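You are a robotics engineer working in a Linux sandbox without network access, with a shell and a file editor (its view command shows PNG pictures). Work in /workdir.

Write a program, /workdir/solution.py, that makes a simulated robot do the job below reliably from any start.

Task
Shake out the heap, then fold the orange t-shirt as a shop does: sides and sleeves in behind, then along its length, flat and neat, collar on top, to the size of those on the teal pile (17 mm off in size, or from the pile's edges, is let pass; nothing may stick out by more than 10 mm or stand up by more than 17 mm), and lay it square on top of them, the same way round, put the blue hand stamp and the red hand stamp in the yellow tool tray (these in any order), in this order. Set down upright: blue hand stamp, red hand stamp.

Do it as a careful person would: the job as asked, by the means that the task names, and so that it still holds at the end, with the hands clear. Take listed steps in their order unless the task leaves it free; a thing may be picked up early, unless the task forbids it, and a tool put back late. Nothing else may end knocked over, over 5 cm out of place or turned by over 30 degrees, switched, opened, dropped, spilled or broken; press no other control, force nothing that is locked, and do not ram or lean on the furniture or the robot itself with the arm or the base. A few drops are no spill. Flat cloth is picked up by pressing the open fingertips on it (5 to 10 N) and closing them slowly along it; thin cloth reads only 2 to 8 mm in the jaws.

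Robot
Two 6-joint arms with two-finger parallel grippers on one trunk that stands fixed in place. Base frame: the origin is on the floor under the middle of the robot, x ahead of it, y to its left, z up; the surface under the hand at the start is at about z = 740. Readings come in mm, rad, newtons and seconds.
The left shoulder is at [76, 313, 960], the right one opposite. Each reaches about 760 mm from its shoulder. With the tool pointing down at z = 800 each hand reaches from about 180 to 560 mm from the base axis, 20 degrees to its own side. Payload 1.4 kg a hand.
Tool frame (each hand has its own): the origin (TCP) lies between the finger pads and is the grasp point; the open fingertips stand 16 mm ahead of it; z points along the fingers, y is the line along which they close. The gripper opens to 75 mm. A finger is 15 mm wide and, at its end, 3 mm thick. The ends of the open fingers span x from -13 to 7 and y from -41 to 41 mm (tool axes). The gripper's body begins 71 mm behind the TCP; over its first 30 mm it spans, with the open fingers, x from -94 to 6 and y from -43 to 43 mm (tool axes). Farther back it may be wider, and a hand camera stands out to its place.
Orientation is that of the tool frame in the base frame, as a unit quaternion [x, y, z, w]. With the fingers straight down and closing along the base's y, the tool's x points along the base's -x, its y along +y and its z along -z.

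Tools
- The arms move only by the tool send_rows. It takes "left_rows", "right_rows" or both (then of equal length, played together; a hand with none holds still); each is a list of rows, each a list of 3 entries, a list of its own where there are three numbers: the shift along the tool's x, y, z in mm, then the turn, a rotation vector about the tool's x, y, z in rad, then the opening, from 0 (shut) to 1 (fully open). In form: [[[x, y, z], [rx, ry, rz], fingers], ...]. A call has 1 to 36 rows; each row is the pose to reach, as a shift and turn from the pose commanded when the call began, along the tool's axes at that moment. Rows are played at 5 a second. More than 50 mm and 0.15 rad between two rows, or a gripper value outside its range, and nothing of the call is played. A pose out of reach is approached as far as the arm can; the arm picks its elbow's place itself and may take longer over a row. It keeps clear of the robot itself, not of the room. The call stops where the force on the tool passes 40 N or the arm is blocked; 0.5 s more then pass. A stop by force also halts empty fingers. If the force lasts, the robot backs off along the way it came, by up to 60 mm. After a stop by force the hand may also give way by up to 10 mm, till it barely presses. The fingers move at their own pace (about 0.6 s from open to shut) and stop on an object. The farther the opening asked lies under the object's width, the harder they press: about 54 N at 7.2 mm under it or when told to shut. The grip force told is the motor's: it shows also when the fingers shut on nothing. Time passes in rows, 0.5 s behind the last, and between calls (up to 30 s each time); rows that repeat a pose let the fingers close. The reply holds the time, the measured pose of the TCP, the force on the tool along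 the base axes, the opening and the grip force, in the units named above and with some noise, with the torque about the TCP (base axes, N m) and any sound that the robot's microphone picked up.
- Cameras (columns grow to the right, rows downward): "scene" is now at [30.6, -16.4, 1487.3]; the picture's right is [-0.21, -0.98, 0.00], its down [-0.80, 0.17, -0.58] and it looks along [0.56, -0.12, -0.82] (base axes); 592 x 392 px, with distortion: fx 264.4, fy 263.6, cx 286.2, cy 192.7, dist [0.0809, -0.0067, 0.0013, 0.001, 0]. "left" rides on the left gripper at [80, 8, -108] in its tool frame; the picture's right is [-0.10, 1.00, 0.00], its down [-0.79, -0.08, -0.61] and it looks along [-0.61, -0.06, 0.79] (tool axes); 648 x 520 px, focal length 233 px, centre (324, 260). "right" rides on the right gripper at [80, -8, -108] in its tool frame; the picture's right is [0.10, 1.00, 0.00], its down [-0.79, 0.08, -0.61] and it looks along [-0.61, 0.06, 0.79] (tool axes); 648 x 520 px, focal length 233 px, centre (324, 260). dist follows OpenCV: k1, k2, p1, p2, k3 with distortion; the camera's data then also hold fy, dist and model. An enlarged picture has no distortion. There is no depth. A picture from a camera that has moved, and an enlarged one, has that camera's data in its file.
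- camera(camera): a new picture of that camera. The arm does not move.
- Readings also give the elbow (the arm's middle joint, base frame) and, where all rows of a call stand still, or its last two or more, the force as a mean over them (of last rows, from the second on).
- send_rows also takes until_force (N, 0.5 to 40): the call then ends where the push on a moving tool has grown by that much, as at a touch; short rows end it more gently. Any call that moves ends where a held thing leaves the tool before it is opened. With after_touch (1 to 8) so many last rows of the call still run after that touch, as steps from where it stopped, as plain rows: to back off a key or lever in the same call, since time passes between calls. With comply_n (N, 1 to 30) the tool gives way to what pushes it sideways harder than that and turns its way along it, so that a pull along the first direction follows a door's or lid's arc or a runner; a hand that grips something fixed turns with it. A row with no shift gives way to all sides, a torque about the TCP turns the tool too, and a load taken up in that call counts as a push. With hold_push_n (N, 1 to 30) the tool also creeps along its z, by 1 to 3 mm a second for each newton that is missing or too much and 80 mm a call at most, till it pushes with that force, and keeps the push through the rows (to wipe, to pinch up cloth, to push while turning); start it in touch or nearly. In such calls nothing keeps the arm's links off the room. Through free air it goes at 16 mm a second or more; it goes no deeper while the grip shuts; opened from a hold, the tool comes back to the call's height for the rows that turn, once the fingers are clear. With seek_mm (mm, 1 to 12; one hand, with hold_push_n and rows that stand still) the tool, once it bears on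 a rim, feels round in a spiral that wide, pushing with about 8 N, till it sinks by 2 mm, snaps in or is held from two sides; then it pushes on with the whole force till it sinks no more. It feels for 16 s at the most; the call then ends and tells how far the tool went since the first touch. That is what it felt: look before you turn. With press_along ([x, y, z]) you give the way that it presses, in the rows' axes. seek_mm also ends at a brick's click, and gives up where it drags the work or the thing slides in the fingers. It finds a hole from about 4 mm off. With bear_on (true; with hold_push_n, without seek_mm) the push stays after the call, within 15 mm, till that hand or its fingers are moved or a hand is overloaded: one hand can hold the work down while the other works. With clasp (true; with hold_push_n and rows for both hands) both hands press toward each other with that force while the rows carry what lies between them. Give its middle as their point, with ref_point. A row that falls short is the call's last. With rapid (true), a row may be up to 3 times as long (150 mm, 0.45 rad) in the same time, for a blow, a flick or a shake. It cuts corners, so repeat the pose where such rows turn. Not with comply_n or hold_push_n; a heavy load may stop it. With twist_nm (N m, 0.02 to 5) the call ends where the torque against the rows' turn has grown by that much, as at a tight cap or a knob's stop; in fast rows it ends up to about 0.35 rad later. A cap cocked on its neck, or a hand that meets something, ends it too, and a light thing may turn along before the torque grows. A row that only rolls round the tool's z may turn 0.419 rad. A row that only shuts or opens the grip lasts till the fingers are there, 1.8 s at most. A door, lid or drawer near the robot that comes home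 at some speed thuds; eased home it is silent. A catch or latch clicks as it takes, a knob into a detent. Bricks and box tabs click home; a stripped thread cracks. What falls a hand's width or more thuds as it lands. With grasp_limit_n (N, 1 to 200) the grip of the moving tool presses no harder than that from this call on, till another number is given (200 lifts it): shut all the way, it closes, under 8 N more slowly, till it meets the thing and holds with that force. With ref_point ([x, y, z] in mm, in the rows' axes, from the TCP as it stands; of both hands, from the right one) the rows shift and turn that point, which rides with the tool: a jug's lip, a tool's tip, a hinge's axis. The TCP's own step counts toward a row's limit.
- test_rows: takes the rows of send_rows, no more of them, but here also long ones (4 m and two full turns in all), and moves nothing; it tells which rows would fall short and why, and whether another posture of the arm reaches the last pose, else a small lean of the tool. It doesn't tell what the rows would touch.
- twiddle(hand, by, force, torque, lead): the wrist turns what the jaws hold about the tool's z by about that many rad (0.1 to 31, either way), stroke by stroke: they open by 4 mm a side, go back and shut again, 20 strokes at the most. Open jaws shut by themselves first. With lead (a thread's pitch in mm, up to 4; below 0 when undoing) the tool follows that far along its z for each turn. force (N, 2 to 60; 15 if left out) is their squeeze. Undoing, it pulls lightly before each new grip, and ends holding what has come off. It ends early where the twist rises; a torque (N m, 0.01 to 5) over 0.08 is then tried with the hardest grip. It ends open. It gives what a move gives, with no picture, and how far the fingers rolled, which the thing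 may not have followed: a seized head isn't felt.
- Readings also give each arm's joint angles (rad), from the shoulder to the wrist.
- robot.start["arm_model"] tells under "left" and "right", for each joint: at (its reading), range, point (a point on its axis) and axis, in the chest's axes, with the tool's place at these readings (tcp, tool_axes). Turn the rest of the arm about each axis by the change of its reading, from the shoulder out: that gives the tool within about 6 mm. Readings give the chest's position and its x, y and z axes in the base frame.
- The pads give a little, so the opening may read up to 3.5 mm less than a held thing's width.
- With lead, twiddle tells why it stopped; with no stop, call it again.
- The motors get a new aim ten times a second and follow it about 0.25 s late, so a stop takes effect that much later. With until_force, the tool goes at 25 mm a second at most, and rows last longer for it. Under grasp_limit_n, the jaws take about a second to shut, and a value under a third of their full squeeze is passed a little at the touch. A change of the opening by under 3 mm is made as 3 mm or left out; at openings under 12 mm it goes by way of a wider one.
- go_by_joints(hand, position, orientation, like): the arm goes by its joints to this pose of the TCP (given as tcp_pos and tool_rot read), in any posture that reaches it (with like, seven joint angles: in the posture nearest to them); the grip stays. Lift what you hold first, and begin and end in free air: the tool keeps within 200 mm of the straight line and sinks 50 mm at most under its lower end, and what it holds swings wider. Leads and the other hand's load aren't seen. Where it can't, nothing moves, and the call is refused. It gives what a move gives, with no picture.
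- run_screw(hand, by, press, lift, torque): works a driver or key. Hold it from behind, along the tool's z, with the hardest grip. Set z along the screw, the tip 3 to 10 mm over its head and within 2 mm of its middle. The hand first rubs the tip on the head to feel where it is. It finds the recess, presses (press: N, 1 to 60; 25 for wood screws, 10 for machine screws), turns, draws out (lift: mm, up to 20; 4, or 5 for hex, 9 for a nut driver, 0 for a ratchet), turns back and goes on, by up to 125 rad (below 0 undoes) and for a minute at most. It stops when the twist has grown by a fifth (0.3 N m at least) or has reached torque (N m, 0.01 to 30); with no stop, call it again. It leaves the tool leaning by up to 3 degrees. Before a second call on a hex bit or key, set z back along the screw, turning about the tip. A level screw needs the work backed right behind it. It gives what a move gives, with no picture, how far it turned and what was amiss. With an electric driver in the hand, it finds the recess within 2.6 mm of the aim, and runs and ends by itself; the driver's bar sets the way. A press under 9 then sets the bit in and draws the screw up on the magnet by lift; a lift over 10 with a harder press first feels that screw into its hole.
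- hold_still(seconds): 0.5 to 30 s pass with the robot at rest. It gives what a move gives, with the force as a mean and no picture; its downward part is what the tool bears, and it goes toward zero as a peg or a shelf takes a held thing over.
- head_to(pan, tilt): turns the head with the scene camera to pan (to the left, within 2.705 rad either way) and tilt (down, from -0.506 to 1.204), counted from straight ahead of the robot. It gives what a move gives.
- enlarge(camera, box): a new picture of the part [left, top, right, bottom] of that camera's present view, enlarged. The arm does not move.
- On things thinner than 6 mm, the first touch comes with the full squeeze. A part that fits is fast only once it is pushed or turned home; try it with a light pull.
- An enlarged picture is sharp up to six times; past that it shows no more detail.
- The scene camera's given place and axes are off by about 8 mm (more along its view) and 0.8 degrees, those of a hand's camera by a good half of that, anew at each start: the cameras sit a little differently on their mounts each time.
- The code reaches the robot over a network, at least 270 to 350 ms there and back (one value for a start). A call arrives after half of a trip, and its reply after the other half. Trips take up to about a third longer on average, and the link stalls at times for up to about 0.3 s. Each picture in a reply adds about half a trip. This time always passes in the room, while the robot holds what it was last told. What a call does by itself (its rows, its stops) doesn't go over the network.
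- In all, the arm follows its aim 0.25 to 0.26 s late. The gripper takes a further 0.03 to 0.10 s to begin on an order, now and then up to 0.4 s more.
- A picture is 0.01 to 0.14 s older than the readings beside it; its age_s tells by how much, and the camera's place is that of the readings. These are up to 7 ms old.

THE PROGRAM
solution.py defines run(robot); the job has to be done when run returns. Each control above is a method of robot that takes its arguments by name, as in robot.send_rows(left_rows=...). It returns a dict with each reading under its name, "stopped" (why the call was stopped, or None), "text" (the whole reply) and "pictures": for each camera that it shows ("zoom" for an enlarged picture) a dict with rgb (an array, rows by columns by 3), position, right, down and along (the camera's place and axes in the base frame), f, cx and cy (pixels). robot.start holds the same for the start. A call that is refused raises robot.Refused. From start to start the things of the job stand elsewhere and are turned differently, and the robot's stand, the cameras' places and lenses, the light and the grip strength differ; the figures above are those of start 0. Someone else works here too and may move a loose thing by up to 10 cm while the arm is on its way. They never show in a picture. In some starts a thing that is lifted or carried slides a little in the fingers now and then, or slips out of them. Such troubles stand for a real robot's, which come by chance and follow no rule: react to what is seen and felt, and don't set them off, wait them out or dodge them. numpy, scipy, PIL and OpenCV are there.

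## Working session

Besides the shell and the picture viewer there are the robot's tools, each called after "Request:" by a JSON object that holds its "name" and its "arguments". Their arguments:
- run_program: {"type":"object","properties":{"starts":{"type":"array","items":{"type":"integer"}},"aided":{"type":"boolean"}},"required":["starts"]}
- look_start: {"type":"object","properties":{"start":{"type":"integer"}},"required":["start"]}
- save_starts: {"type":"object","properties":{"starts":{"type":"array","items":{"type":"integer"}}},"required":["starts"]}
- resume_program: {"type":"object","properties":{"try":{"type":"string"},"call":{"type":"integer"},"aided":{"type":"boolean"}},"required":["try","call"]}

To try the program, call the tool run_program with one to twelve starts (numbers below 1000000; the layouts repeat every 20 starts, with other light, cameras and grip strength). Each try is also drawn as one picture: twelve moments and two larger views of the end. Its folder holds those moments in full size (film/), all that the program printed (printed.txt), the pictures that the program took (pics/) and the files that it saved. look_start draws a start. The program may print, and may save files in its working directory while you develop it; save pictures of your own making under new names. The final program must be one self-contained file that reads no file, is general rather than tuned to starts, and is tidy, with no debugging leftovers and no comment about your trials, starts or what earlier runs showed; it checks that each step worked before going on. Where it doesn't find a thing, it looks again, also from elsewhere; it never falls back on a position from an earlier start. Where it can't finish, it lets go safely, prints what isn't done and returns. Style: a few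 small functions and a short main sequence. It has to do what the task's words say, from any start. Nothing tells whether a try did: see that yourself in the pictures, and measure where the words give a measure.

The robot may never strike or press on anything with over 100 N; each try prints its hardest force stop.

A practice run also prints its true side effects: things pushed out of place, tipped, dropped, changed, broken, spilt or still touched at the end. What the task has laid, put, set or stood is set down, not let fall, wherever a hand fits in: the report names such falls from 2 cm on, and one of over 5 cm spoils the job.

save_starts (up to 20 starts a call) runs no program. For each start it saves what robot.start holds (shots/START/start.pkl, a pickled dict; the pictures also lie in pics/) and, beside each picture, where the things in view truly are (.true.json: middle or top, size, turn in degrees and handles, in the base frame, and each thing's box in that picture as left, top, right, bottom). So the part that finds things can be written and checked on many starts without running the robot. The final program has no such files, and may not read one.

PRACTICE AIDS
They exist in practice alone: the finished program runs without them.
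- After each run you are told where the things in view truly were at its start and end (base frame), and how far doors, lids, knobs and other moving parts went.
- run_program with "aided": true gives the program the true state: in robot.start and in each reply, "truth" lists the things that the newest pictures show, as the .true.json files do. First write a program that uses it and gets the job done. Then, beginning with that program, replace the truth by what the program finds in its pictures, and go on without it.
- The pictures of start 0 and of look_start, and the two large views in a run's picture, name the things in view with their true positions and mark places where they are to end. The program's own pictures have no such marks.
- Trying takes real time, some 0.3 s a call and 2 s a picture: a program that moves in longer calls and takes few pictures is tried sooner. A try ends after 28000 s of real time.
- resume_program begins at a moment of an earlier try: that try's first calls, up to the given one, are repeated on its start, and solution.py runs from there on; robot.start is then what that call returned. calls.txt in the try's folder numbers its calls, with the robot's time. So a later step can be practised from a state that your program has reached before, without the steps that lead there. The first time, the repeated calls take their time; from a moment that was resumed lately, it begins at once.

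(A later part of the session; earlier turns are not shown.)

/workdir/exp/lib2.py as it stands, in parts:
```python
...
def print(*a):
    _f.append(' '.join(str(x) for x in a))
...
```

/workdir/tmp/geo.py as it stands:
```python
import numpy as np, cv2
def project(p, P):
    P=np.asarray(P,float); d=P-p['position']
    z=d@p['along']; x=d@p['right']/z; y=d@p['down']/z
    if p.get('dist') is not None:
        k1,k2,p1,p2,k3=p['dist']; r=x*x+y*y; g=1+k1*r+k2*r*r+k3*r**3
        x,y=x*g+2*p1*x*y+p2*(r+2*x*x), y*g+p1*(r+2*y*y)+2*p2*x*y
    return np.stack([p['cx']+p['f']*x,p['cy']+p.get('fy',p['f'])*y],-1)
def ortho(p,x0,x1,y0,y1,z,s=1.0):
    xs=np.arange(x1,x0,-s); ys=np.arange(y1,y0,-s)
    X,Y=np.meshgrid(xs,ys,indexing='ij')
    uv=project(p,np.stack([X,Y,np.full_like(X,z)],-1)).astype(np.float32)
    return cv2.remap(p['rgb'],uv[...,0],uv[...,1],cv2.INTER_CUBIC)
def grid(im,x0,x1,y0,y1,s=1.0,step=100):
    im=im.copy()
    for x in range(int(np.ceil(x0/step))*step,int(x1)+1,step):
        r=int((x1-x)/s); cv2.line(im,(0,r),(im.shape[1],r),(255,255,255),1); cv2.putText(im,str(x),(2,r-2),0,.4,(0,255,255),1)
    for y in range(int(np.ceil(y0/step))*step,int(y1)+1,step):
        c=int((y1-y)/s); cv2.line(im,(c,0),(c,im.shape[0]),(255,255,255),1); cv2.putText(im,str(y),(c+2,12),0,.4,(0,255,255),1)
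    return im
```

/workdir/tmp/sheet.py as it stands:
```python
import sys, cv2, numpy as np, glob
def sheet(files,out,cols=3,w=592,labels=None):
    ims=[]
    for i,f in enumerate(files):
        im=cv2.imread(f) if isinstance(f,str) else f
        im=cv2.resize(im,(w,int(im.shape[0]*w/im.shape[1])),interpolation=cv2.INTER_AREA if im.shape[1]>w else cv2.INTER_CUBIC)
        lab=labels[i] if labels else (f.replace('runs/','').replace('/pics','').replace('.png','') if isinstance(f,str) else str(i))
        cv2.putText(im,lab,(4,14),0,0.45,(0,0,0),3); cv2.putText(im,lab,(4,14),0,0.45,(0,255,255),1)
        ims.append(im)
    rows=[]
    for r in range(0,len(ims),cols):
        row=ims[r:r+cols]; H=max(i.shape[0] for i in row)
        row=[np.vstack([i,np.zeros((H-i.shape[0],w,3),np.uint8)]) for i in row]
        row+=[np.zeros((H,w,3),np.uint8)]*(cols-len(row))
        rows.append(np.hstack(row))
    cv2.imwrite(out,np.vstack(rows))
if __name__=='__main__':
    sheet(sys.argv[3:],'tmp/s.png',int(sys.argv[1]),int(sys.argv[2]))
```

View /workdir/tmp/s.png

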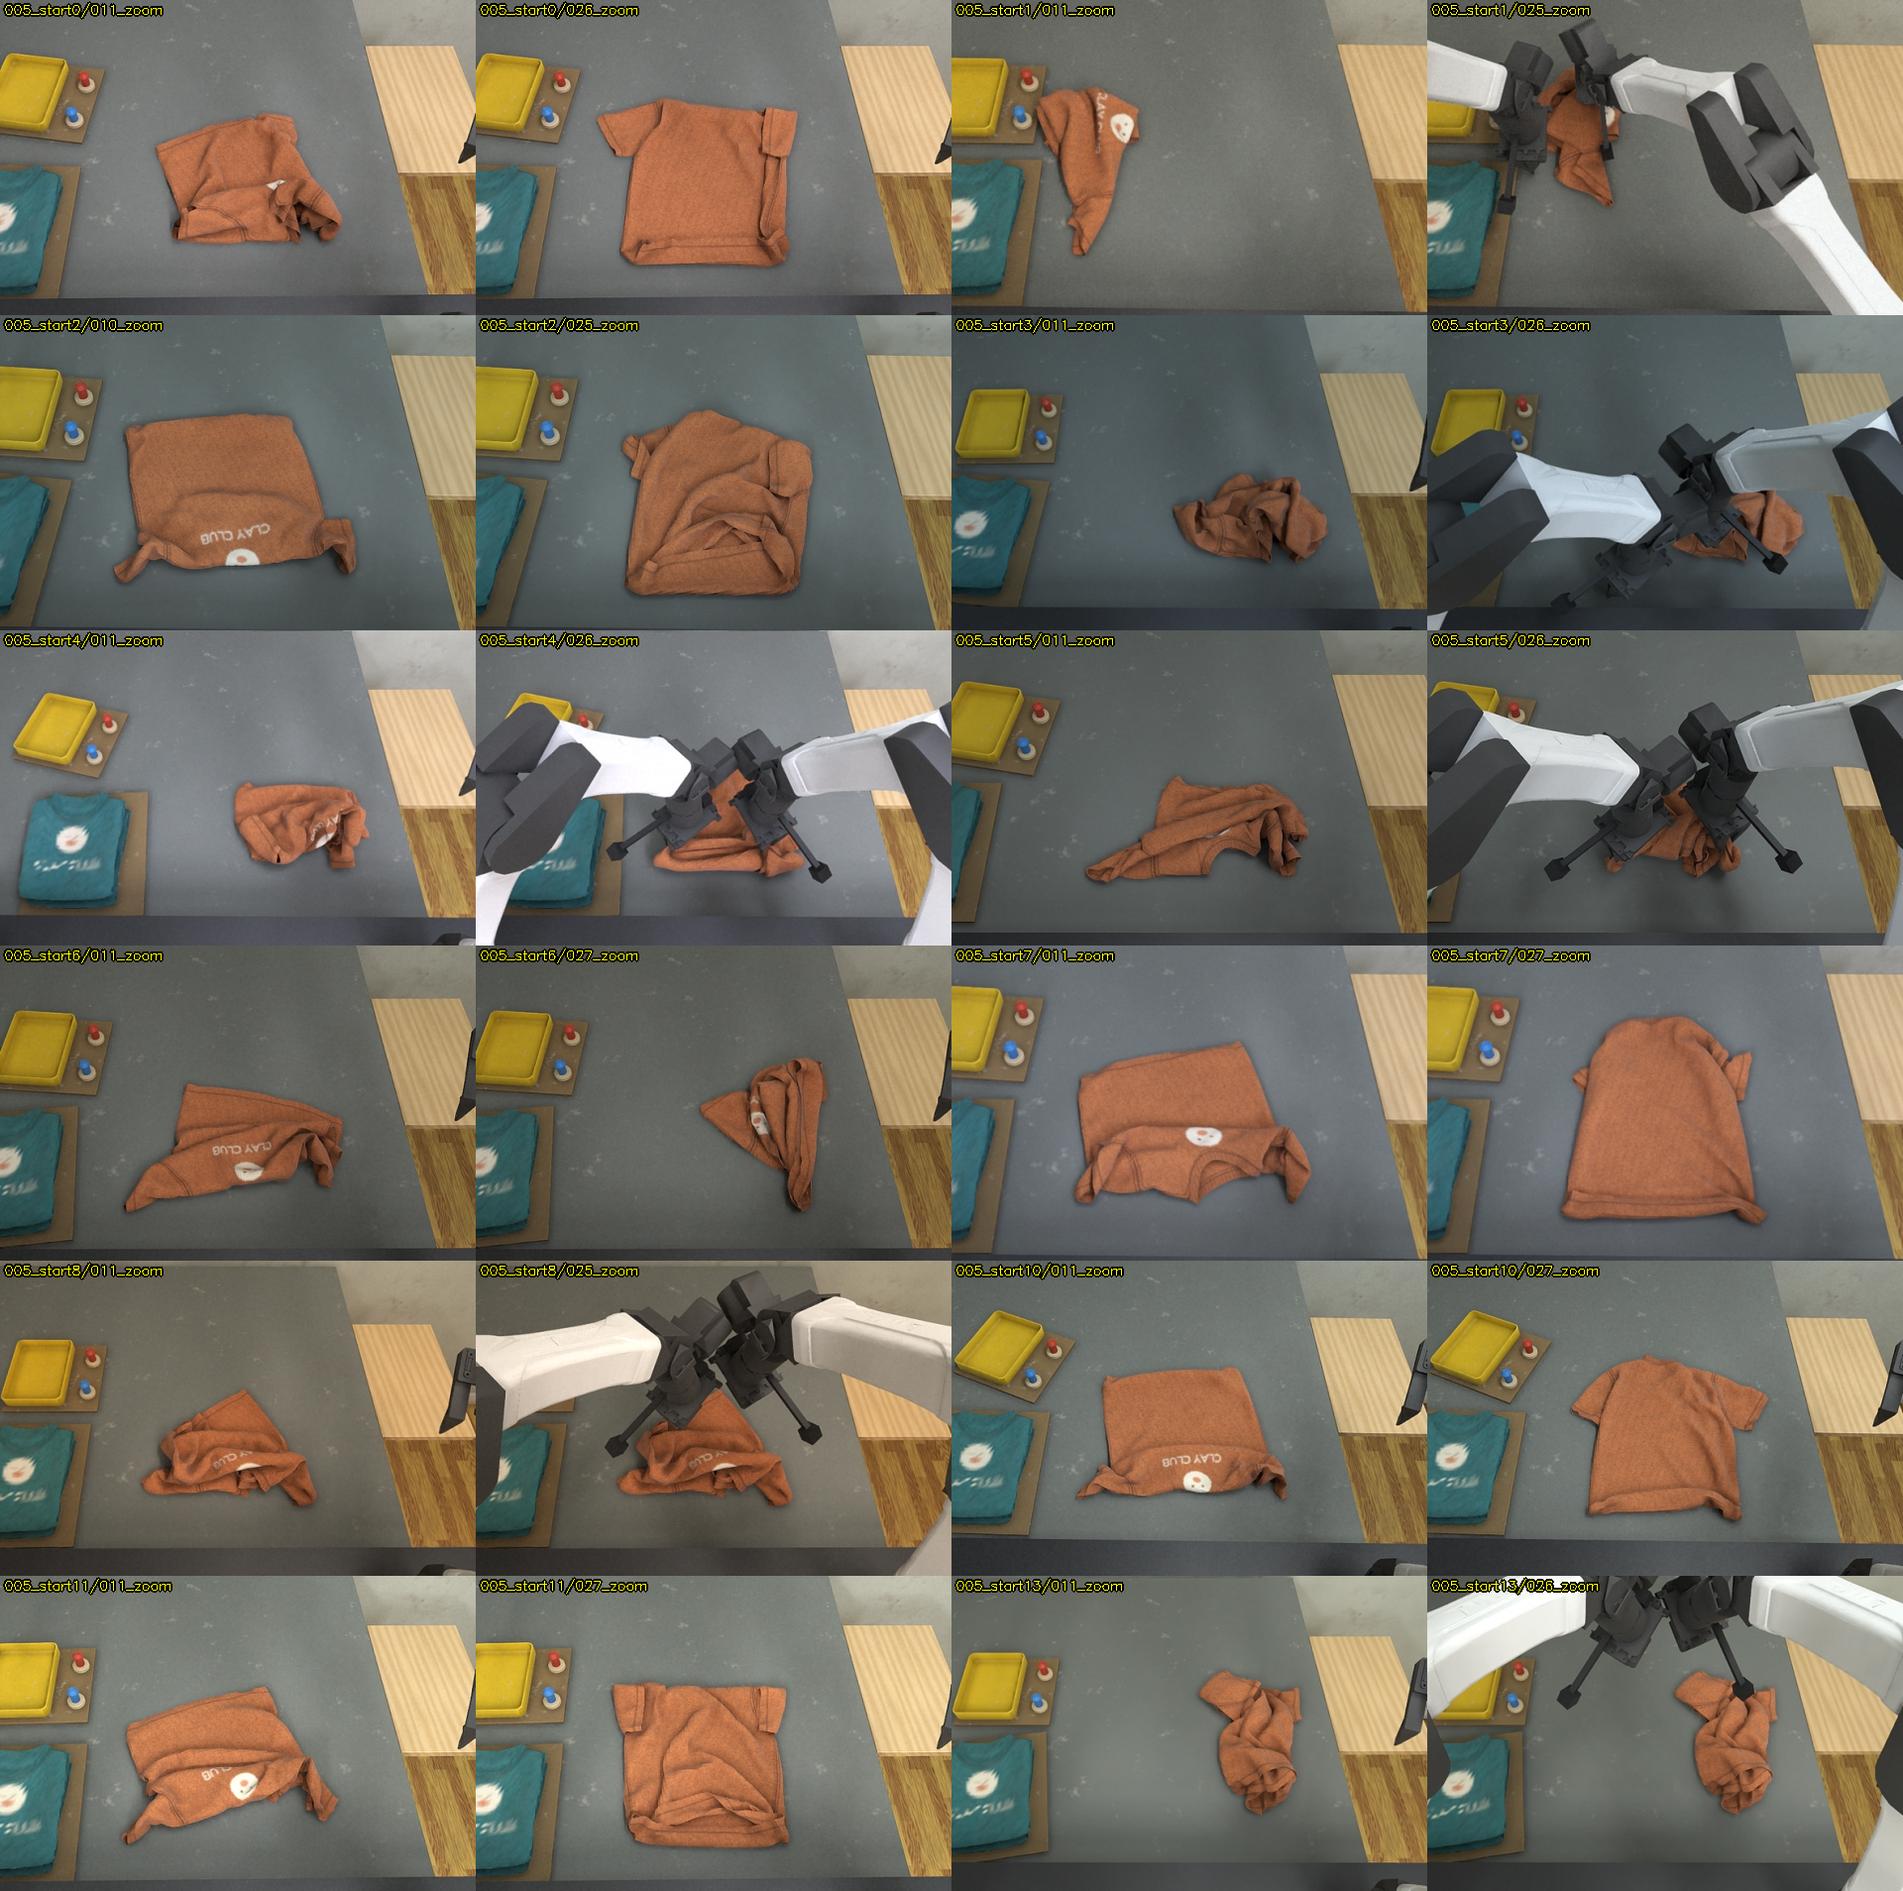

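```bash
cd /workdir; python3 tmp/sheet.py 2 900 runs/005_start10/pics/027_zoom.png runs/005_start2/pics/025_zoom.png runs/005_start0/pics/026_zoom.png runs/005_start7/pics/011_zoom.png; for i in 1 3 4; do echo == $i; cut -c1-230 runs/005_start$i/log.txt | head -24; done
```

```text
== 1
[1] head_to real 1.1s t=1.3 stop=None 
[2] send_rows real 77.3s t=9.9 stop=None 
    left cmd [300. 300. 980.] err [-5.3  2.5 -1.5] [ 0.1  0.3 -0.3] F [-1.47, 0.14, -0.59] gap 74.9 0.1
    right cmd [ 400.  -50. 1250.] err [-0.4 -6.5 -4.9] [-0.7  1.4 -1.6] F [-1.18, -1.31, -3.15] gap 4.2 56.8
lowest 2
[3] send_rows real 47.0s t=14.8 stop=None 
    left cmd [350.3 -32.  965. ] err [-3.3  4.1 -2.2] [-0.   0.5  0.3] F [-0.48, 1.02, -0.09] gap 2.4 56.6
   truth [[494.0, -73.0, 1117.0], [420.0, 19.0, 1080.0], [347.0, -30.0, 941.0], [434.0, -85.0, 1000.0]] [362.0, -93.0, 995.0] 0.11 1271.0
[4] send_rows real 48.1s t=19.5 stop=None 
    left cmd [ 400.   50. 1300.] err [-4.3 -4.9 -5.2] [ 0.5  0.6 -0.8] F [-1.24, 0.62, -2.98] gap 2.4 56.4
    right cmd [ 280. -300. 1050.] err [-2.   0.9  1.8] [-0.1  0.7  0.2] F [0.27, 0.63, 1.05] gap 74.9 0.1
   truth [[421.0, 105.0, 918.0], [386.0, 115.0, 1071.0], [399.0, 35.0, 1279.0], [433.0, -19.0, 932.0]] [398.0, 51.0, 1124.0] 0.11 1352.0
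lowest 3
[5] send_rows real 43.6s t=24.8 stop=None 
    right cmd [439.4 -14.2 954. ] err [ 0.5 -2.8  1. ] [ 0.  -0.3 -0.4] F [-0.73, -0.93, 0.22] gap 0.0 43.6
   truth [[415.0, 117.0, 920.0], [384.0, 119.0, 1072.0], [400.0, 36.0, 1279.0], [435.0, -1.0, 929.0]] [394.0, 54.0, 1125.0] 0.11 1352.0
L 384.1008768175752
[6] send_rows real 50.8s t=32.9 stop=None 
    left cmd [300. 400. 980.] err [-1.   0.5 -2. ] [ 0.5 -0.2 -0. ] F [-1.0, -0.9, -2.8] gap 74.9 0.0
    right cmd [ 300. -400.  980.] err [-1.6 -2.1 -0.9] [-0.7 -0.   0.6] F [-1.5, 0.5, -1.7] gap 74.9 0.0
[7] enlarge real 1.3s t=None stop=None ['2.08 times; it has an f, cx and cy of its own']
   truth [[494.0, 207.0, 742.0], [537.0, 218.0, 763.0], [281.0, 135.0, 741.0], [546.0, 93.0, 741.0]] [522.0, 114.0, 771.0] 0.26 812.0
[8] send_rows real 5.8s t=37.1 stop=None ['left hand out of reach, approached as far as the arm can: row 14 (row 14: the arm would meet the other arm; short by 14.0 mm and 0.017 rad)', 'right hand out of reach, approached as far a
    left cmd [521.1 191.2 768. ] err [-4.9 27.1 66.2] [ 2.5 -2.1  1.1] F [-2.5, 5.6, -1.2] gap 39.5 0.1
== 3
[1] head_to real 0.6s t=1.2 stop=None 
[2] send_rows real 100.9s t=14.0 stop=None 
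    left cmd [300. 300. 980.] err [ 0.8 -0.2  0.4] [0.7 0.6 0.2] F [1.15, -0.46, 0.36] gap 74.9 0.1
    right cmd [ 400.  -50. 1250.] err [-4.  -2.  -7.7] [-0.2  1.6 -0.6] F [-1.64, -1.48, -3.8] gap 4.0 51.0
lowest 2
[3] send_rows real 59.0s t=19.8 stop=None 
    left cmd [426.2  -1.1 973. ] err [-1.6  0.4  3.4] [-0.5  0.1 -0. ] F [-0.63, 0.87, 0.16] gap 0.3 51.4
   truth [[506.0, 20.0, 1139.0], [407.0, -6.0, 1094.0], [443.0, -15.0, 952.0], [478.0, -83.0, 1009.0]] [362.0, -77.0, 995.0] 0.13 1277.0
[4] send_rows real 55.6s t=24.3 stop=None 
    left cmd [ 400.   50. 1300.] err [-3.4 -0.8 -0.8] [-0.1 -0.1 -0.5] F [-0.99, 0.36, -1.19] gap 0.0 51.0
    right cmd [ 280. -300. 1050.] err [-1.2 -0.3  0. ] [-0.1  0.4 -0.1] F [0.32, 0.72, 1.16] gap 74.9 0.0
   truth [[447.0, -43.0, 863.0], [462.0, 83.0, 1024.0], [434.0, 44.0, 1290.0], [386.0, 36.0, 874.0]] [332.0, 78.0, 1071.0] 0.11 1334.0
lowest 3
[5] send_rows real 45.8s t=29.7 stop=None 
    right cmd [391.6  41.7 896. ] err [-1.2  0.4 -0.3] [ 0.3 -0.2 -0.3] F [-1.13, -1.16, 0.33] gap 7.6 19.4
   truth [[427.0, 20.0, 855.0], [488.0, 45.0, 1026.0], [434.0, 41.0, 1290.0], [402.0, 55.0, 874.0]] [357.0, 109.0, 1073.0] 0.09 1334.0
L 434.17230520936084
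[6] send_rows real 126.3s t=42.2 stop=None 
    left cmd [300. 400. 980.] err [ 0.1  0.6 -0.3] [ 0.5 -0.2 -0.4] F [-1.0, -1.5, -1.8] gap 74.9 0.1
    right cmd [ 300. -400.  980.] err [-1.8 -1.3 -3.4] [-0.6  0.2  0.4] F [1.0, -0.1, 0.2] gap 74.9 0.0
[7] enlarge real 1.2s t=None stop=None ['2.09 times; it has an f, cx and cy of its own']
   truth [[317.0, -304.0, 742.0], [457.0, -180.0, 742.0], [377.0, -59.0, 771.0], [270.0, -263.0, 743.0]] [309.0, -189.0, 761.0] 0.26 832.0
UNREACH left [ 425.94428464 -178.11783543  756.        ]
   !! margin left -0.49
== 4
[1] head_to real 1.0s t=1.2 stop=None 
[2] send_rows real 112.3s t=13.9 stop=None 
    left cmd [300. 300. 980.] err [-2.2  1.   0.7] [ 0.3 -0.2 -0.5] F [-1.07, 0.26, -0.76] gap 75.0 0.1
    right cmd [ 400.  -50. 1250.] err [-1.8 -4.7 -4.9] [-0.3  1.2 -1. ] F [-0.65, -0.55, -1.49] gap 3.7 54.0
lowest 2
[3] send_rows real 48.2s t=19.5 stop=None 
    left cmd [357.5 -17.8 982. ] err [-3.7  4.  -4. ] [-0.   0.6  0. ] F [-1.22, 1.43, -0.1] gap 2.2 54.3
   truth [[478.0, -62.0, 1130.0], [487.0, 22.0, 1111.0], [358.0, -10.0, 956.0], [457.0, -68.0, 1015.0]] [372.0, -74.0, 1005.0] 0.12 1287.0
[4] send_rows real 49.8s t=23.9 stop=None 
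    left cmd [ 400.   50. 1300.] err [-2.5 -5.4 -7.8] [ 0.6  0.6 -0.9] F [-0.87, 0.15, -1.69] gap 2.2 53.7
    right cmd [ 280. -300. 1050.] err [-1.4  0.6  2.5] [-0.   0.6 -0.2] F [0.48, 1.4, 1.21] gap 74.8 0.0
   truth [[476.0, 56.0, 908.0], [489.0, -11.0, 1063.0], [403.0, 40.0, 1271.0], [400.0, 32.0, 905.0]] [481.0, 62.0, 1117.0] 0.11 1341.0
lowest 3
[5] send_rows real 45.7s t=29.3 stop=None 
    right cmd [405.7  37.6 927. ] err [ 0.9 -0.9  1.9] [ 0.2 -0.1 -0.5] F [-0.72, -0.88, 0.35] gap 25.5 52.5
   truth [[474.0, 90.0, 911.0], [493.0, 16.0, 1060.0], [403.0, 40.0, 1271.0], [423.0, 46.0, 908.0]] [472.0, 73.0, 1116.0] 0.08 1340.0
L 403.25030726118064
[6] send_rows real 77.6s t=37.5 stop=None 
    left cmd [300. 400. 980.] err [-0.1  2.7 -1.9] [ 0.7 -0.  -0.1] F [0.1, -0.6, -0.8] gap 75.0 0.1
    right cmd [ 300. -400.  980.] err [-0.6  0.7 -0.1] [-0.6 -0.3  0.4] F [0.5, 0.2, -0.5] gap 75.0 0.1
[7] enlarge real 1.2s t=None stop=None ['2.09 times; it has an f, cx and cy of its own']
   truth [[406.0, -300.0, 742.0], [458.0, -73.0, 742.0], [378.0, -81.0, 774.0], [298.0, -250.0, 741.0]] [372.0, -142.0, 749.0] 0.27 859.0
[8] send_rows real 12.0s t=42.0 stop=None 
    left cmd [431.6 -89.5 768. ] err [ 2.9 -1.6 12.2] [-1.  -0.3  0.7] F [0.27, 0.06, 0.63] gap 60.4 0.0
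```

View /workdir/tmp/s.png

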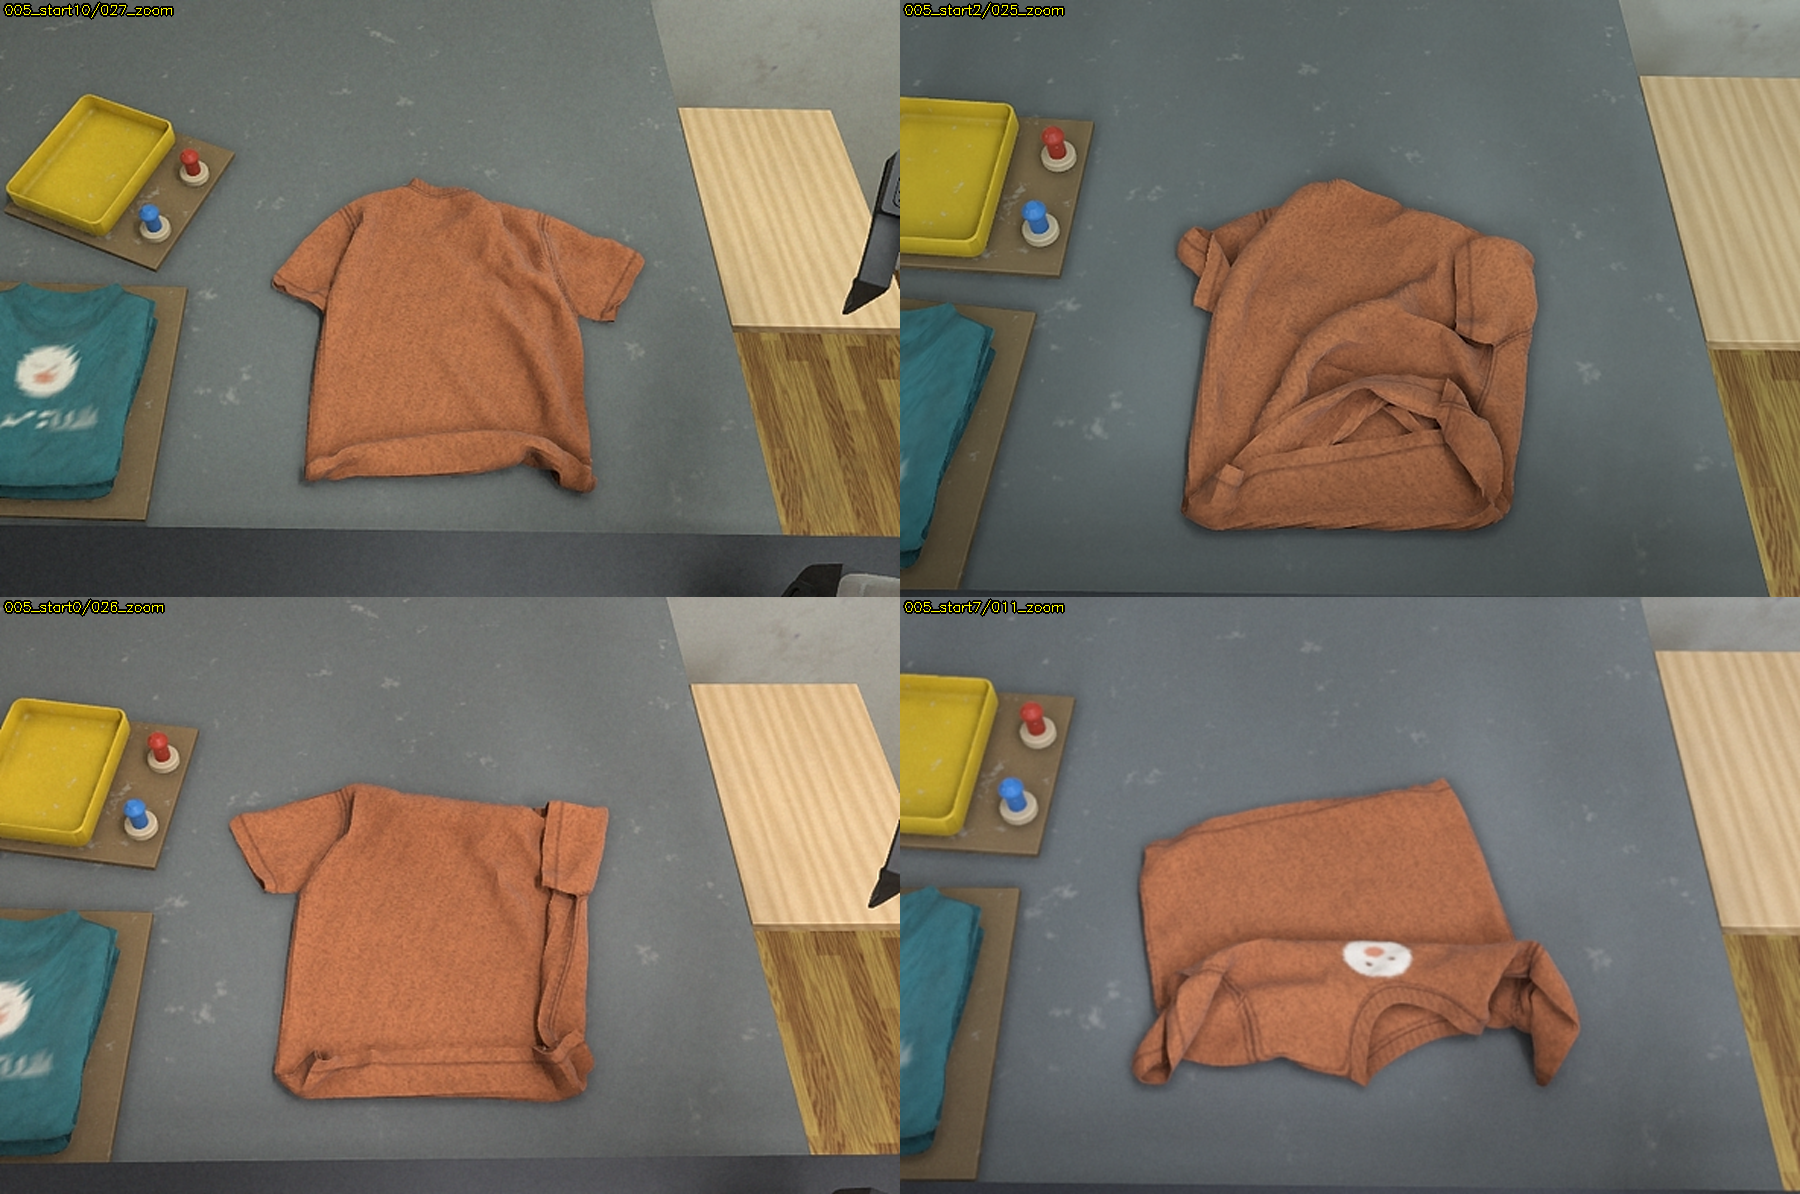

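```bash
cd /workdir; cat >> tmp/geo.py <<'E'
import pickle, json
def load(run): return pickle.load(open(f'runs/{run}/log.pkl','rb'))
def pics(run,cam=None):
    out=[]
    for i,(n,o) in enumerate(load(run)):
        for c,p in o.get('pictures',{}).items():
            if cam is None or c==cam: out.append((i+1,c,p,o))
    return out
def shirt_truth(o):
    t=[t for t in o.get('truth',[]) if 'orange' in t['name']]; return t[0] if t else None
E
python3 - <<'E'
import sys; sys.path.insert(0,'tmp')
from geo import *
b=(190,700,-360,200); out=[]
for r,k in (('005_start10',1),('005_start0',1),('005_start7',1),('005_start11',1)):
    i,c,p,o=pics(r,'zoom')[k]
    im=grid(ortho(p,*b,743,0.7)[...,::-1],*b,0.7,50); t=shirt_truth(o)
    for q in t['own_corners']+[t['neck']]:
        cv2.circle(im,(int((b[3]-q[1])/.7),int((b[1]-q[0])/.7)),4,(255,0,0),-1)
    out.append(im)
cv2.imwrite('tmp/s.png',np.vstack([np.hstack(out[:2]),np.hstack(out[2:])]))
E
for i in 0 2 7 11; do echo == $i; cut -c1-200 runs/005_start$i/log.txt | sed -n '/^\[8\]/,/^\[14\]/p'; done
```

```text
== 0
[8] send_rows real 9.5s t=37.7 stop=None 
    left cmd [459.2  47.2 768. ] err [3.4 0.5 7.4] [ 0.3 -0.7  0. ] F [-0.56, 0.35, 0.26] gap 40.0 0.0
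    right cmd [ 517.2 -178.2  768. ] err [ 2.6 -0.6  8.9] [-0.1 -0.8 -0.3] F [-0.55, -0.21, 0.31] gap 40.0 0.0
[9] send_rows real 16.4s t=39.8 stop=None 
    left cmd [459.2  47.2 750. ] err [4.2 0.3 9.9] [ 0.1 -0.9  0. ] F [0.33, 0.26, 1.05] gap 40.0 0.1
    right cmd [ 517.2 -178.2  750. ] err [ 3.1 -0.1  9.2] [-0.  -0.7 -0.3] F [-2.22, -0.23, 2.5] gap 40.0 0.1
[10] camera real 4.0s t=None stop=None 
[11] camera real 4.3s t=None stop=None 
[12] send_rows real 28.4s t=44.5 stop=None 
    left cmd [459.2  47.2 750. ] err [ 4.4 -2.   9.7] [-0.6 -0.9  0. ] F [-0.39, 0.32, 1.9] gap 3.8 51.3
    right cmd [ 517.2 -178.2  750. ] err [3.8 0.8 9. ] [ 0.4 -0.6 -0.1] F [-0.56, -0.01, 2.63] gap 3.0 53.7
[13] send_rows real 12.2s t=45.9 stop=None 
    left cmd [459.2  47.2 816. ] err [ 1.7  0.3 -9.6] [-0.   0.2  0. ] F [1.0, -0.9, -1.3] gap 3.8 50.4
    right cmd [ 517.2 -178.2  816. ] err [ -3.6   0.6 -12.3] [-0.1  1.4 -0.1] F [-2.0, 0.2, -0.3] gap 3.0 53.7
   truth [[535.0, -182.0, 776.0], [475.0, 56.0, 782.0], [288.0, 30.0, 741.0], [281.0, -225.0, 752.0]] [309.0, -158.0, 754.0] 0.43 820.0
[14] camera real 4.0s t=None stop=None 
== 2
[8] send_rows real 7.8s t=44.6 stop=None 
    left cmd [522.6 107.4 768. ] err [2.3 3.5 6.4] [ 0.2 -0.6 -0.1] F [-1.71, 0.68, 0.72] gap 25.1 0.0
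    right cmd [ 528.4 -119.6  768. ] err [ 4.2 -0.7 10.6] [ 0.1 -1.  -0.2] F [-0.71, -0.37, 0.45] gap 25.1 0.1
[9] send_rows real 13.1s t=46.7 stop=None 
    left cmd [522.6 107.4 750. ] err [ 3.8  2.3 11. ] [ 0.2 -0.8 -0.2] F [-1.26, 0.73, 1.17] gap 25.1 0.1
    right cmd [ 528.4 -119.6  750. ] err [ 3.3 -0.8 10.8] [-0.1 -0.8 -0.2] F [-1.35, -0.81, 1.04] gap 25.1 0.1
[10] camera real 3.8s t=None stop=None 
[11] camera real 4.0s t=None stop=None 
[12] send_rows real 34.5s t=51.6 stop=None 
    left cmd [522.6 107.4 750. ] err [4.  0.7 9.8] [-0.4 -0.9 -0.2] F [-0.51, 0.42, 2.43] gap 4.6 30.7
    right cmd [ 528.4 -119.6  750. ] err [ 3.7 -0.8  9.9] [-0.1 -0.8 -0.2] F [-1.66, -0.75, 1.85] gap 1.9 50.1
[13] send_rows real 9.3s t=53.1 stop=None 
    left cmd [522.6 107.4 816. ] err [ -2.2   2.9 -13.9] [ 0.5  1.2 -0.3] F [0.0, 0.1, -1.2] gap 4.6 30.4
    right cmd [ 528.4 -119.6  816. ] err [ -0.9  -2.3 -11. ] [-0.6  0.6 -0.1] F [5.1, 1.7, -0.5] gap 1.9 50.4
   truth [[558.0, -143.0, 742.0], [538.0, 110.0, 784.0], [268.0, 126.0, 741.0], [280.0, -242.0, 748.0]] [348.0, -64.0, 742.0] 0.61 798.0
[14] camera real 3.0s t=None stop=None 
== 7
[8] send_rows real 5.5s t=54.5 stop=None 
    left cmd [467.7  86.4 768. ] err [5.3 1.4 8.7] [-0.  -0.8  0.5] F [-0.58, 0.33, 0.69] gap 39.2 0.0
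    right cmd [ 539.4 -138.7  768. ] err [1.1 0.3 7.9] [ 0.4 -0.8 -0.8] F [-0.15, -0.09, 0.63] gap 39.2 0.0
[9] send_rows real 9.7s t=56.4 stop=None 
    left cmd [467.7  86.4 754. ] err [4.1 1.3 8.2] [ 0.  -0.7  0.4] F [0.15, -0.21, 0.82] gap 39.2 0.1
    right cmd [ 539.4 -138.7  754. ] err [0.7 0.5 6.8] [ 0.4 -0.8 -0.7] F [0.23, -0.3, 0.79] gap 39.2 0.0
[10] camera real 3.0s t=None stop=None 
[11] camera real 4.7s t=None stop=None 
[12] send_rows real 60.8s t=65.1 stop=None 
    left cmd [467.7  86.4 754. ] err [3.6 1.3 5.4] [-0.  -0.8  0.3] F [1.25, -0.53, 2.68] gap 6.4 5.2
    right cmd [ 539.4 -138.7  754. ] err [0. 1. 5.] [ 0.2 -0.5 -0.6] F [-2.29, -1.16, 1.1] gap 3.3 53.1
[13] send_rows real 14.7s t=66.7 stop=None 
    left cmd [467.7  86.4 816. ] err [ -2.4   3.6 -10.2] [0.8 0.5 0.2] F [-2.7, 2.9, -1.0] gap 3.3 53.5
    right cmd [ 539.4 -138.7  816. ] err [ -2.9  -1.5 -13.4] [-0.3  0.9 -0.6] F [1.0, 0.6, -1.6] gap 3.3 52.8
   truth [[557.0, -153.0, 782.0], [472.0, 112.0, 774.0], [281.0, 115.0, 748.0], [290.0, -232.0, 753.0]] [313.0, -117.0, 742.0] 0.5 803.0
[14] camera real 3.5s t=None stop=None 
== 11
[8] send_rows real 3.8s t=51.2 stop=None 
    left cmd [457.6  92.9 768. ] err [5.6 2.5 8.2] [ 0.2 -1.2 -0.1] F [0.25, -0.03, 0.75] gap 25.1 0.0
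    right cmd [ 535.9 -127.6  768. ] err [-1.9 -3.9  5.6] [-0.6  0.1 -0.9] F [-1.82, -0.54, 0.37] gap 25.1 0.1
[9] send_rows real 10.6s t=53.2 stop=None 
    left cmd [457.6  92.9 744. ] err [ 5.   1.3 14.6] [ 0.2 -1.1 -0.1] F [0.67, 0.29, 6.15] gap 25.1 0.4
    right cmd [ 535.9 -127.6  744. ] err [ 1.8 -2.4 15.5] [-0.4 -0.4 -0.8] F [-2.5, -1.97, 4.79] gap 25.1 0.1
[10] camera real 4.0s t=None stop=None 
[11] camera real 5.0s t=None stop=None 
[12] send_rows real 69.6s t=63.1 stop=None 
    left cmd [457.6  92.9 744. ] err [ 5.3 -0.2 14.4] [-0.  -1.3 -0.1] F [0.64, 0.59, 5.03] gap 2.2 54.5
    right cmd [ 535.9 -127.6  744. ] err [ 3.1  0.6 15.4] [ 0.2 -0.8 -0.3] F [-0.81, -0.51, 4.83] gap 2.0 53.8
[13] send_rows real 12.1s t=64.6 stop=None 
    left cmd [457.6  92.9 816. ] err [  0.8   2.8 -11. ] [ 0.5 -0.  -0.1] F [0.9, 0.4, 0.1] gap 2.1 53.2
    right cmd [ 535.9 -127.6  816. ] err [-0.9 -2.5 -9.2] [-0.3  0.6 -0.4] F [-0.3, 1.0, -1.6] gap 2.0 54.4
   truth [[563.0, -127.0, 771.0], [471.0, 115.0, 767.0], [259.0, 113.0, 741.0], [287.0, -216.0, 746.0]] [334.0, -87.0, 742.0] 0.49 812.0
[14] camera real 3.0s t=None stop=None 
```

View /workdir/tmp/s.png

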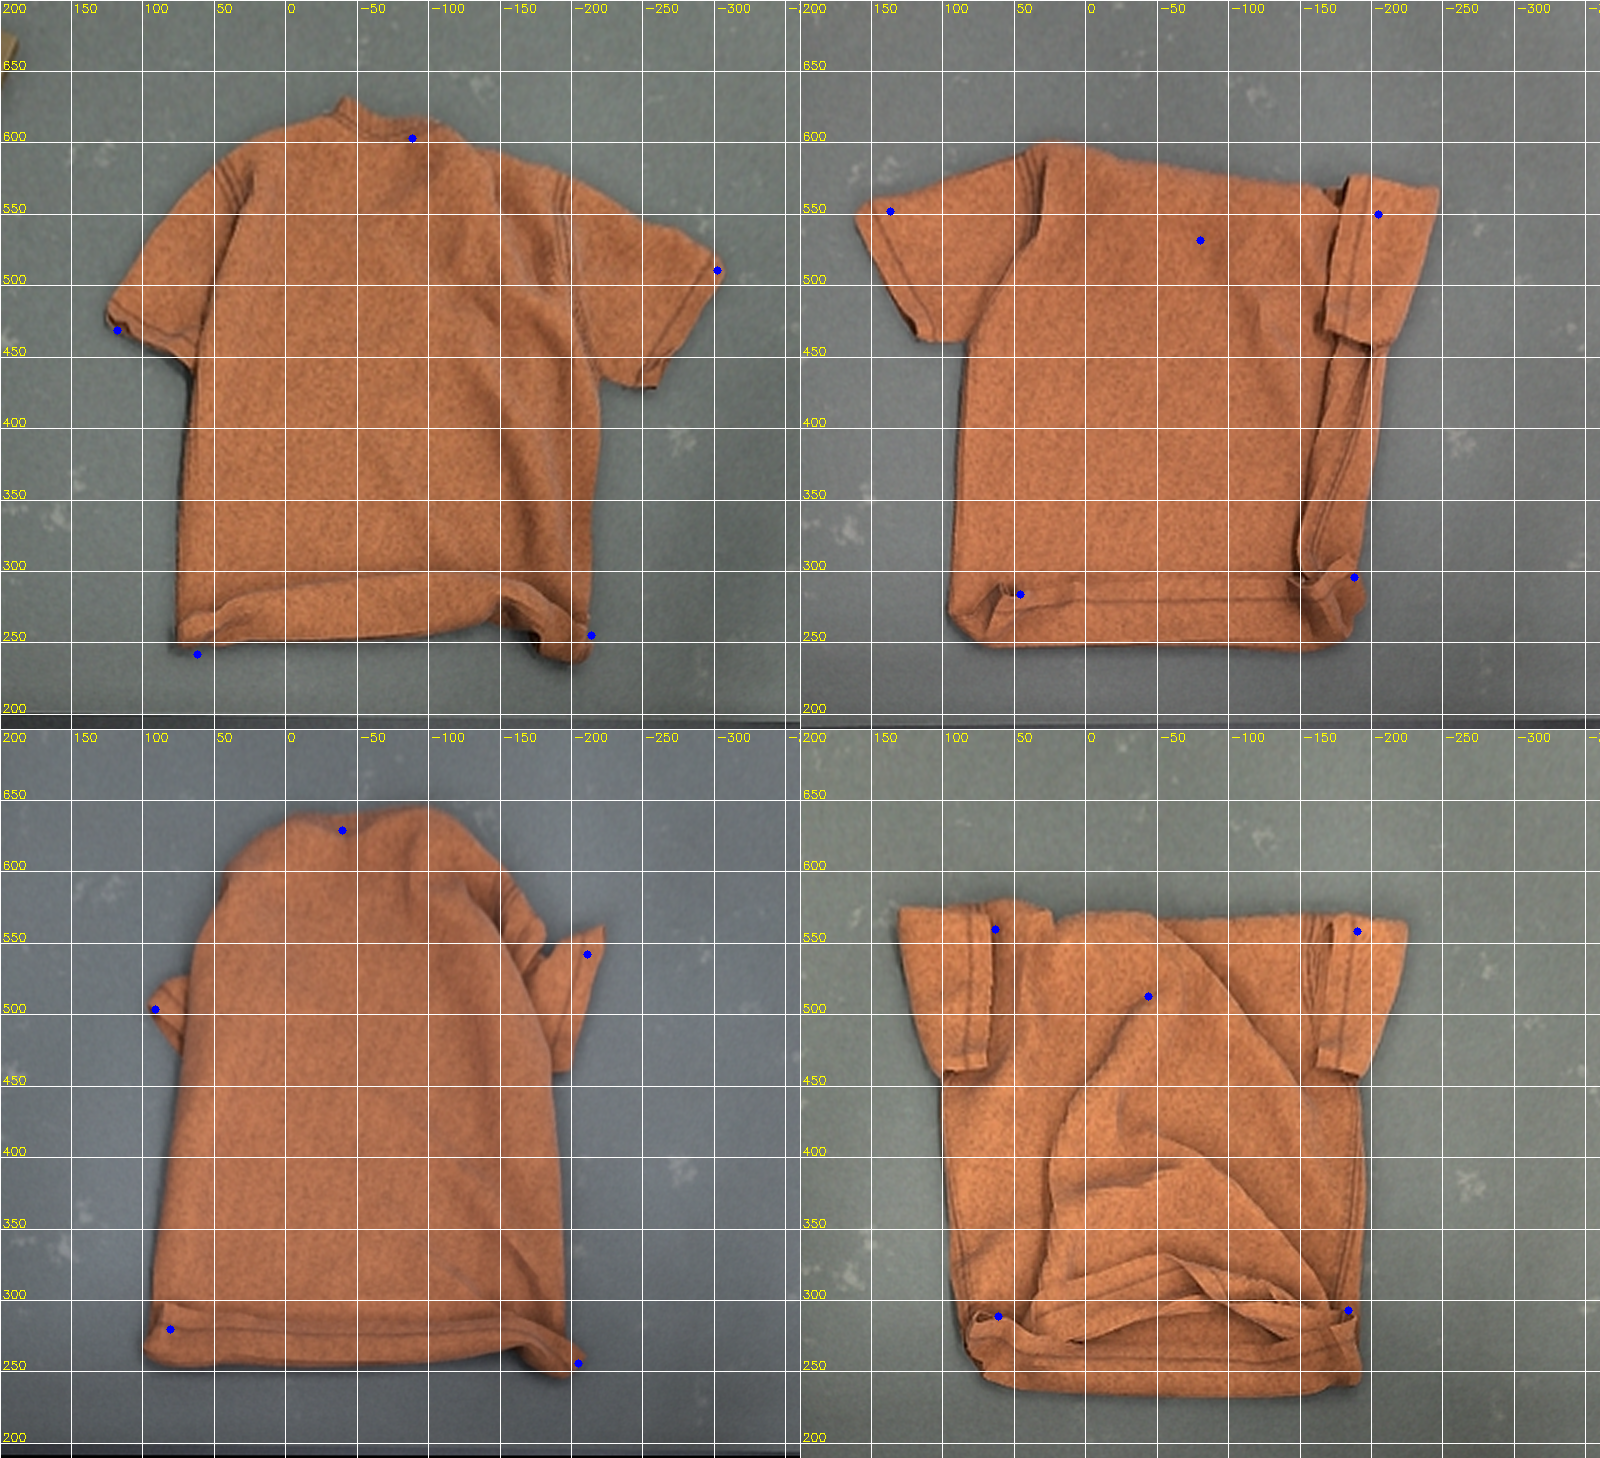

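```bash
cd /workdir; python3 - <<'E'
import sys; sys.path.insert(0,'tmp')
from geo import *
from scipy.spatial.transform import Rotation as Rot
from scipy.optimize import least_squares
import itertools
np.set_printoptions(precision=1,suppress=True,linewidth=200)
for cam in ('scene','left','right'):
  for i in range(0,20,2):
    s=pickle.load(open(f'shots/{i}/start.pkl','rb')); p=s['pictures'][cam]
    T=[t for t in json.load(open(f'shots/{i}/pics/000_{cam}.true.json'))['things'] if 'box' in t and 'size' in t and len(t['size'])==3]
    H,W=p['rgb'].shape[:2]
    out=[]
    for t in T:
        c=np.array(list(itertools.product((-.5,.5),repeat=3)))*t['size']; c=Rot.from_euler('z',t['yaw'],degrees=True).apply(c)+t['centre']
        uv=project(p,c); b=np.r_[uv.min(0),uv.max(0)]; d=np.array(t['box'])-b
        if 'stamp' in t['name'] or 'board' in t['name']: out.append((t['name'][:5],d))
    print(cam,i,*out)
E
```

```text
scene 0 ('blue ', array([-1. ,  2.8, -5.5, -0.6])) ('red h', array([-0.7,  2.4, -4.7, -1.2])) ('shirt', array([-1.6, -0.4, -3.9, -2.5]))
scene 2 ('blue ', array([ 2.9,  1.6, -1.6, -2.2])) ('red h', array([ 2.4,  2.5, -1. , -2. ])) ('shirt', array([-3.3, -2.6, -1.8, -2.7]))
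scene 4 ('blue ', array([10.7,  3.4,  3.8, -1. ])) ('red h', array([ 9.6,  3.8,  5.1, -1.1])) ('shirt', array([ 8.1, -0.4,  6.7, -6.5]))
scene 6 ('blue ', array([ 2.4,  5.2, -2.1,  1.6])) ('red h', array([ 2.8,  4.9, -1.4,  1.8])) ('shirt', array([-0.8,  3.3, -0.9, -1.2]))
scene 8 ('blue ', array([-0.1,  3.1, -3.7,  0.1])) ('red h', array([ 0.2,  3.2, -3.6,  0.2])) ('shirt', array([-5.5,  1.7, -2.6,  4. ])) ('class', array([-3.1,  1. , -2.2,  1.5]))
scene 10 ('blue ', array([ 3.8,  0.1, -2.9, -5.1])) ('red h', array([ 2.9, -0. , -2.3, -4.8])) ('shirt', array([-2.1, -3.9, -1.3, -4. ]))
scene 12 ('blue ', array([-0.6, -0.1, -4.3, -3.5])) ('red h', array([-1.2,  0.4, -4. , -3.2])) ('shirt', array([-3.1, -1.8, -4.2, -3.8])) ('class', array([-4.6,  0.6, -4.1, -2. ]))
scene 14 ('blue ', array([ 1.2, -4.3, -4. , -7.1])) ('red h', array([ 1.3, -4. , -3.8, -7.6])) ('shirt', array([-2.2, -7.3, -2.9, -9. ])) ('class', array([-3.2, -4.6, -2.8, -7.5]))
scene 16 ('blue ', array([ 4.2,  5.1, -1.4,  1.4])) ('red h', array([ 3.8,  4.3, -0.7,  0.8])) ('shirt', array([-0.6,  1.9, -0.4, -1.5])) ('class', array([ 0. ,  1. , -0.1,  1.3]))
scene 18 ('blue ', array([5. , 6.3, 1.5, 1.9])) ('red h', array([4.1, 6.4, 2. , 1.8])) ('shirt', array([1.1, 1.4, 1.1, 1.6])) ('class', array([1.1, 2.2, 1.2, 2.5]))
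left 0 ('shirt', array([-27. ,  -3. , -10.6,   1.1]))
left 2 ('blue ', array([ -4. ,  -2.8, -22.9, -21.9])) ('shirt', array([-17. , -12.6, -10.3,  -2.6]))
left 4 ('shirt', array([30.9,  3.7, 15. , -0.2]))
left 6 ('shirt', array([-12.8, -17.5,  -3.1, -10.9]))
left 8 ('shirt', array([-6. , -3.6, -2.8, -4.3])) ('class', array([  0.5,  -5.8,   0.4, -13.5]))
left 10 ('shirt', array([-21.2, -17.5,  -9.1, -14. ]))
left 12 ('blue ', array([-15.1,  -6.4, -23.9, -12.4])) ('shirt', array([-24. , -19. , -13.3,  -7.5])) ('class', array([-19.9,  -7.7, -17. ,  -3.1]))
left 14 ('shirt', array([19.5,  0.2, 13. , -3.5])) ('class', array([65.8,  2.6, 12.1, -1.4]))
left 16 ('blue ', array([ 4. ,  7.7,  0.5, -0.4])) ('red h', array([3.2, 7.2, 0.4, 1.2])) ('shirt', array([ 14.6,  68.9, -14.7,   3.8])) ('class', array([4.2, 7.5, 3.5, 4.7]))
left 18 ('shirt', array([ 9.1, 13.6,  2.9,  8.5])) ('class', array([6.5, 9.2, 4.6, 1.1]))
right 0 ('blue ', array([ 15.2,  -5. ,   2.3, -12.1])) ('red h', array([ 20.8,  -4.1,  -1.4, -23.6])) ('shirt', array([  13.2,  -19.6, -152.7,  -11.3]))
right 2 ('blue ', array([ 4.4,  2.1, -7.4, -5.5])) ('shirt', array([  1.5,   0.6, -86.9,  -3.4]))
right 4 ('blue ', array([ 13. ,  -7.7,   0.6, -15.3])) ('shirt', array([  6.9, -20.2,   2.9, -13.1]))
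right 6 ('blue ', array([16.1, 20.4,  5.6, 15.4])) ('shirt', array([ 16.9,  24.2, -72.4,  26.9]))
right 8 ('blue ', array([ -2.1,  12. , -17.4,   5.7])) ('red h', array([ -4. ,   9.6, -16.3,   3.9])) ('shirt', array([  -4. ,   24.3, -173.3,   17.4])) ('class', array([ 0.1, 10.4, -9.9,  3.4]))
right 10 ('blue ', array([ 6.8,  0.5, -6.6, -7.1])) ('shirt', array([  4.8,  -4. , -68.1,   0.1]))
right 12 ('blue ', array([16.7,  8. ,  5.9,  2.2])) ('shirt', array([ 14.9,   0.7, -74.2,   5.5])) ('class', array([ 34. ,   6.2,  19.9, -12.6]))
right 14 ('blue ', array([10.5,  6.6,  0.3,  0.6])) ('shirt', array([ 10. ,   1.9, -77.7,   6. ])) ('class', array([ 30.6,   5.4,  10.1, -20.1]))
right 16 ('blue ', array([ 11.9, -12.4,  -0.4, -18.5])) ('red h', array([ 12.2, -11.4,   0.8, -15.9])) ('shirt', array([   7.3,  -39.1, -145.2,  -19.7])) ('class', array([  9.3, -13.2,  15.1, -16.2]))
right 18 ('blue ', array([ 4.2, -0.4, -8.1, -7.7])) ('shirt', array([ -0. ,  -3.7, -32.1,  -0.8])) ('class', array([ 18.8,  -1.2,  -1.4, -26.9]))
```

```bash
cd /workdir; python3 tmp/sheet.py 4 480 runs/005_start10/pics/01[4-9]_{left,right}.png runs/005_start10/pics/02[0-2]_{left,right,scene}.png runs/005_start7/pics/01[4-9]_{left,right}.png runs/005_start7/pics/02[0-3]_{left,right,scene}.png 2>&1 | tail -1; ls runs/005_start10/pics/*.png runs/005_start7/pics/*.png
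```

```text
AttributeError: 'NoneType' object has no attribute 'shape'
runs/005_start10/pics/000_left.png
runs/005_start10/pics/000_right.png
runs/005_start10/pics/000_scene.png
runs/005_start10/pics/011_zoom.png
runs/005_start10/pics/015_left.png
runs/005_start10/pics/016_right.png
runs/005_start10/pics/020_left.png
runs/005_start10/pics/021_right.png
runs/005_start10/pics/024_scene.png
runs/005_start10/pics/027_zoom.png
runs/005_start7/pics/000_left.png
runs/005_start7/pics/000_right.png
runs/005_start7/pics/000_scene.png
runs/005_start7/pics/011_zoom.png
runs/005_start7/pics/015_left.png
runs/005_start7/pics/016_right.png
runs/005_start7/pics/020_left.png
runs/005_start7/pics/021_right.png
runs/005_start7/pics/024_scene.png
runs/005_start7/pics/027_zoom.png
```

```bash
cd /workdir; python3 tmp/sheet.py 5 400 runs/005_start{10,7,0}/pics/0[12]?_{left,right,scene}.png
```

```text
(no output)
```

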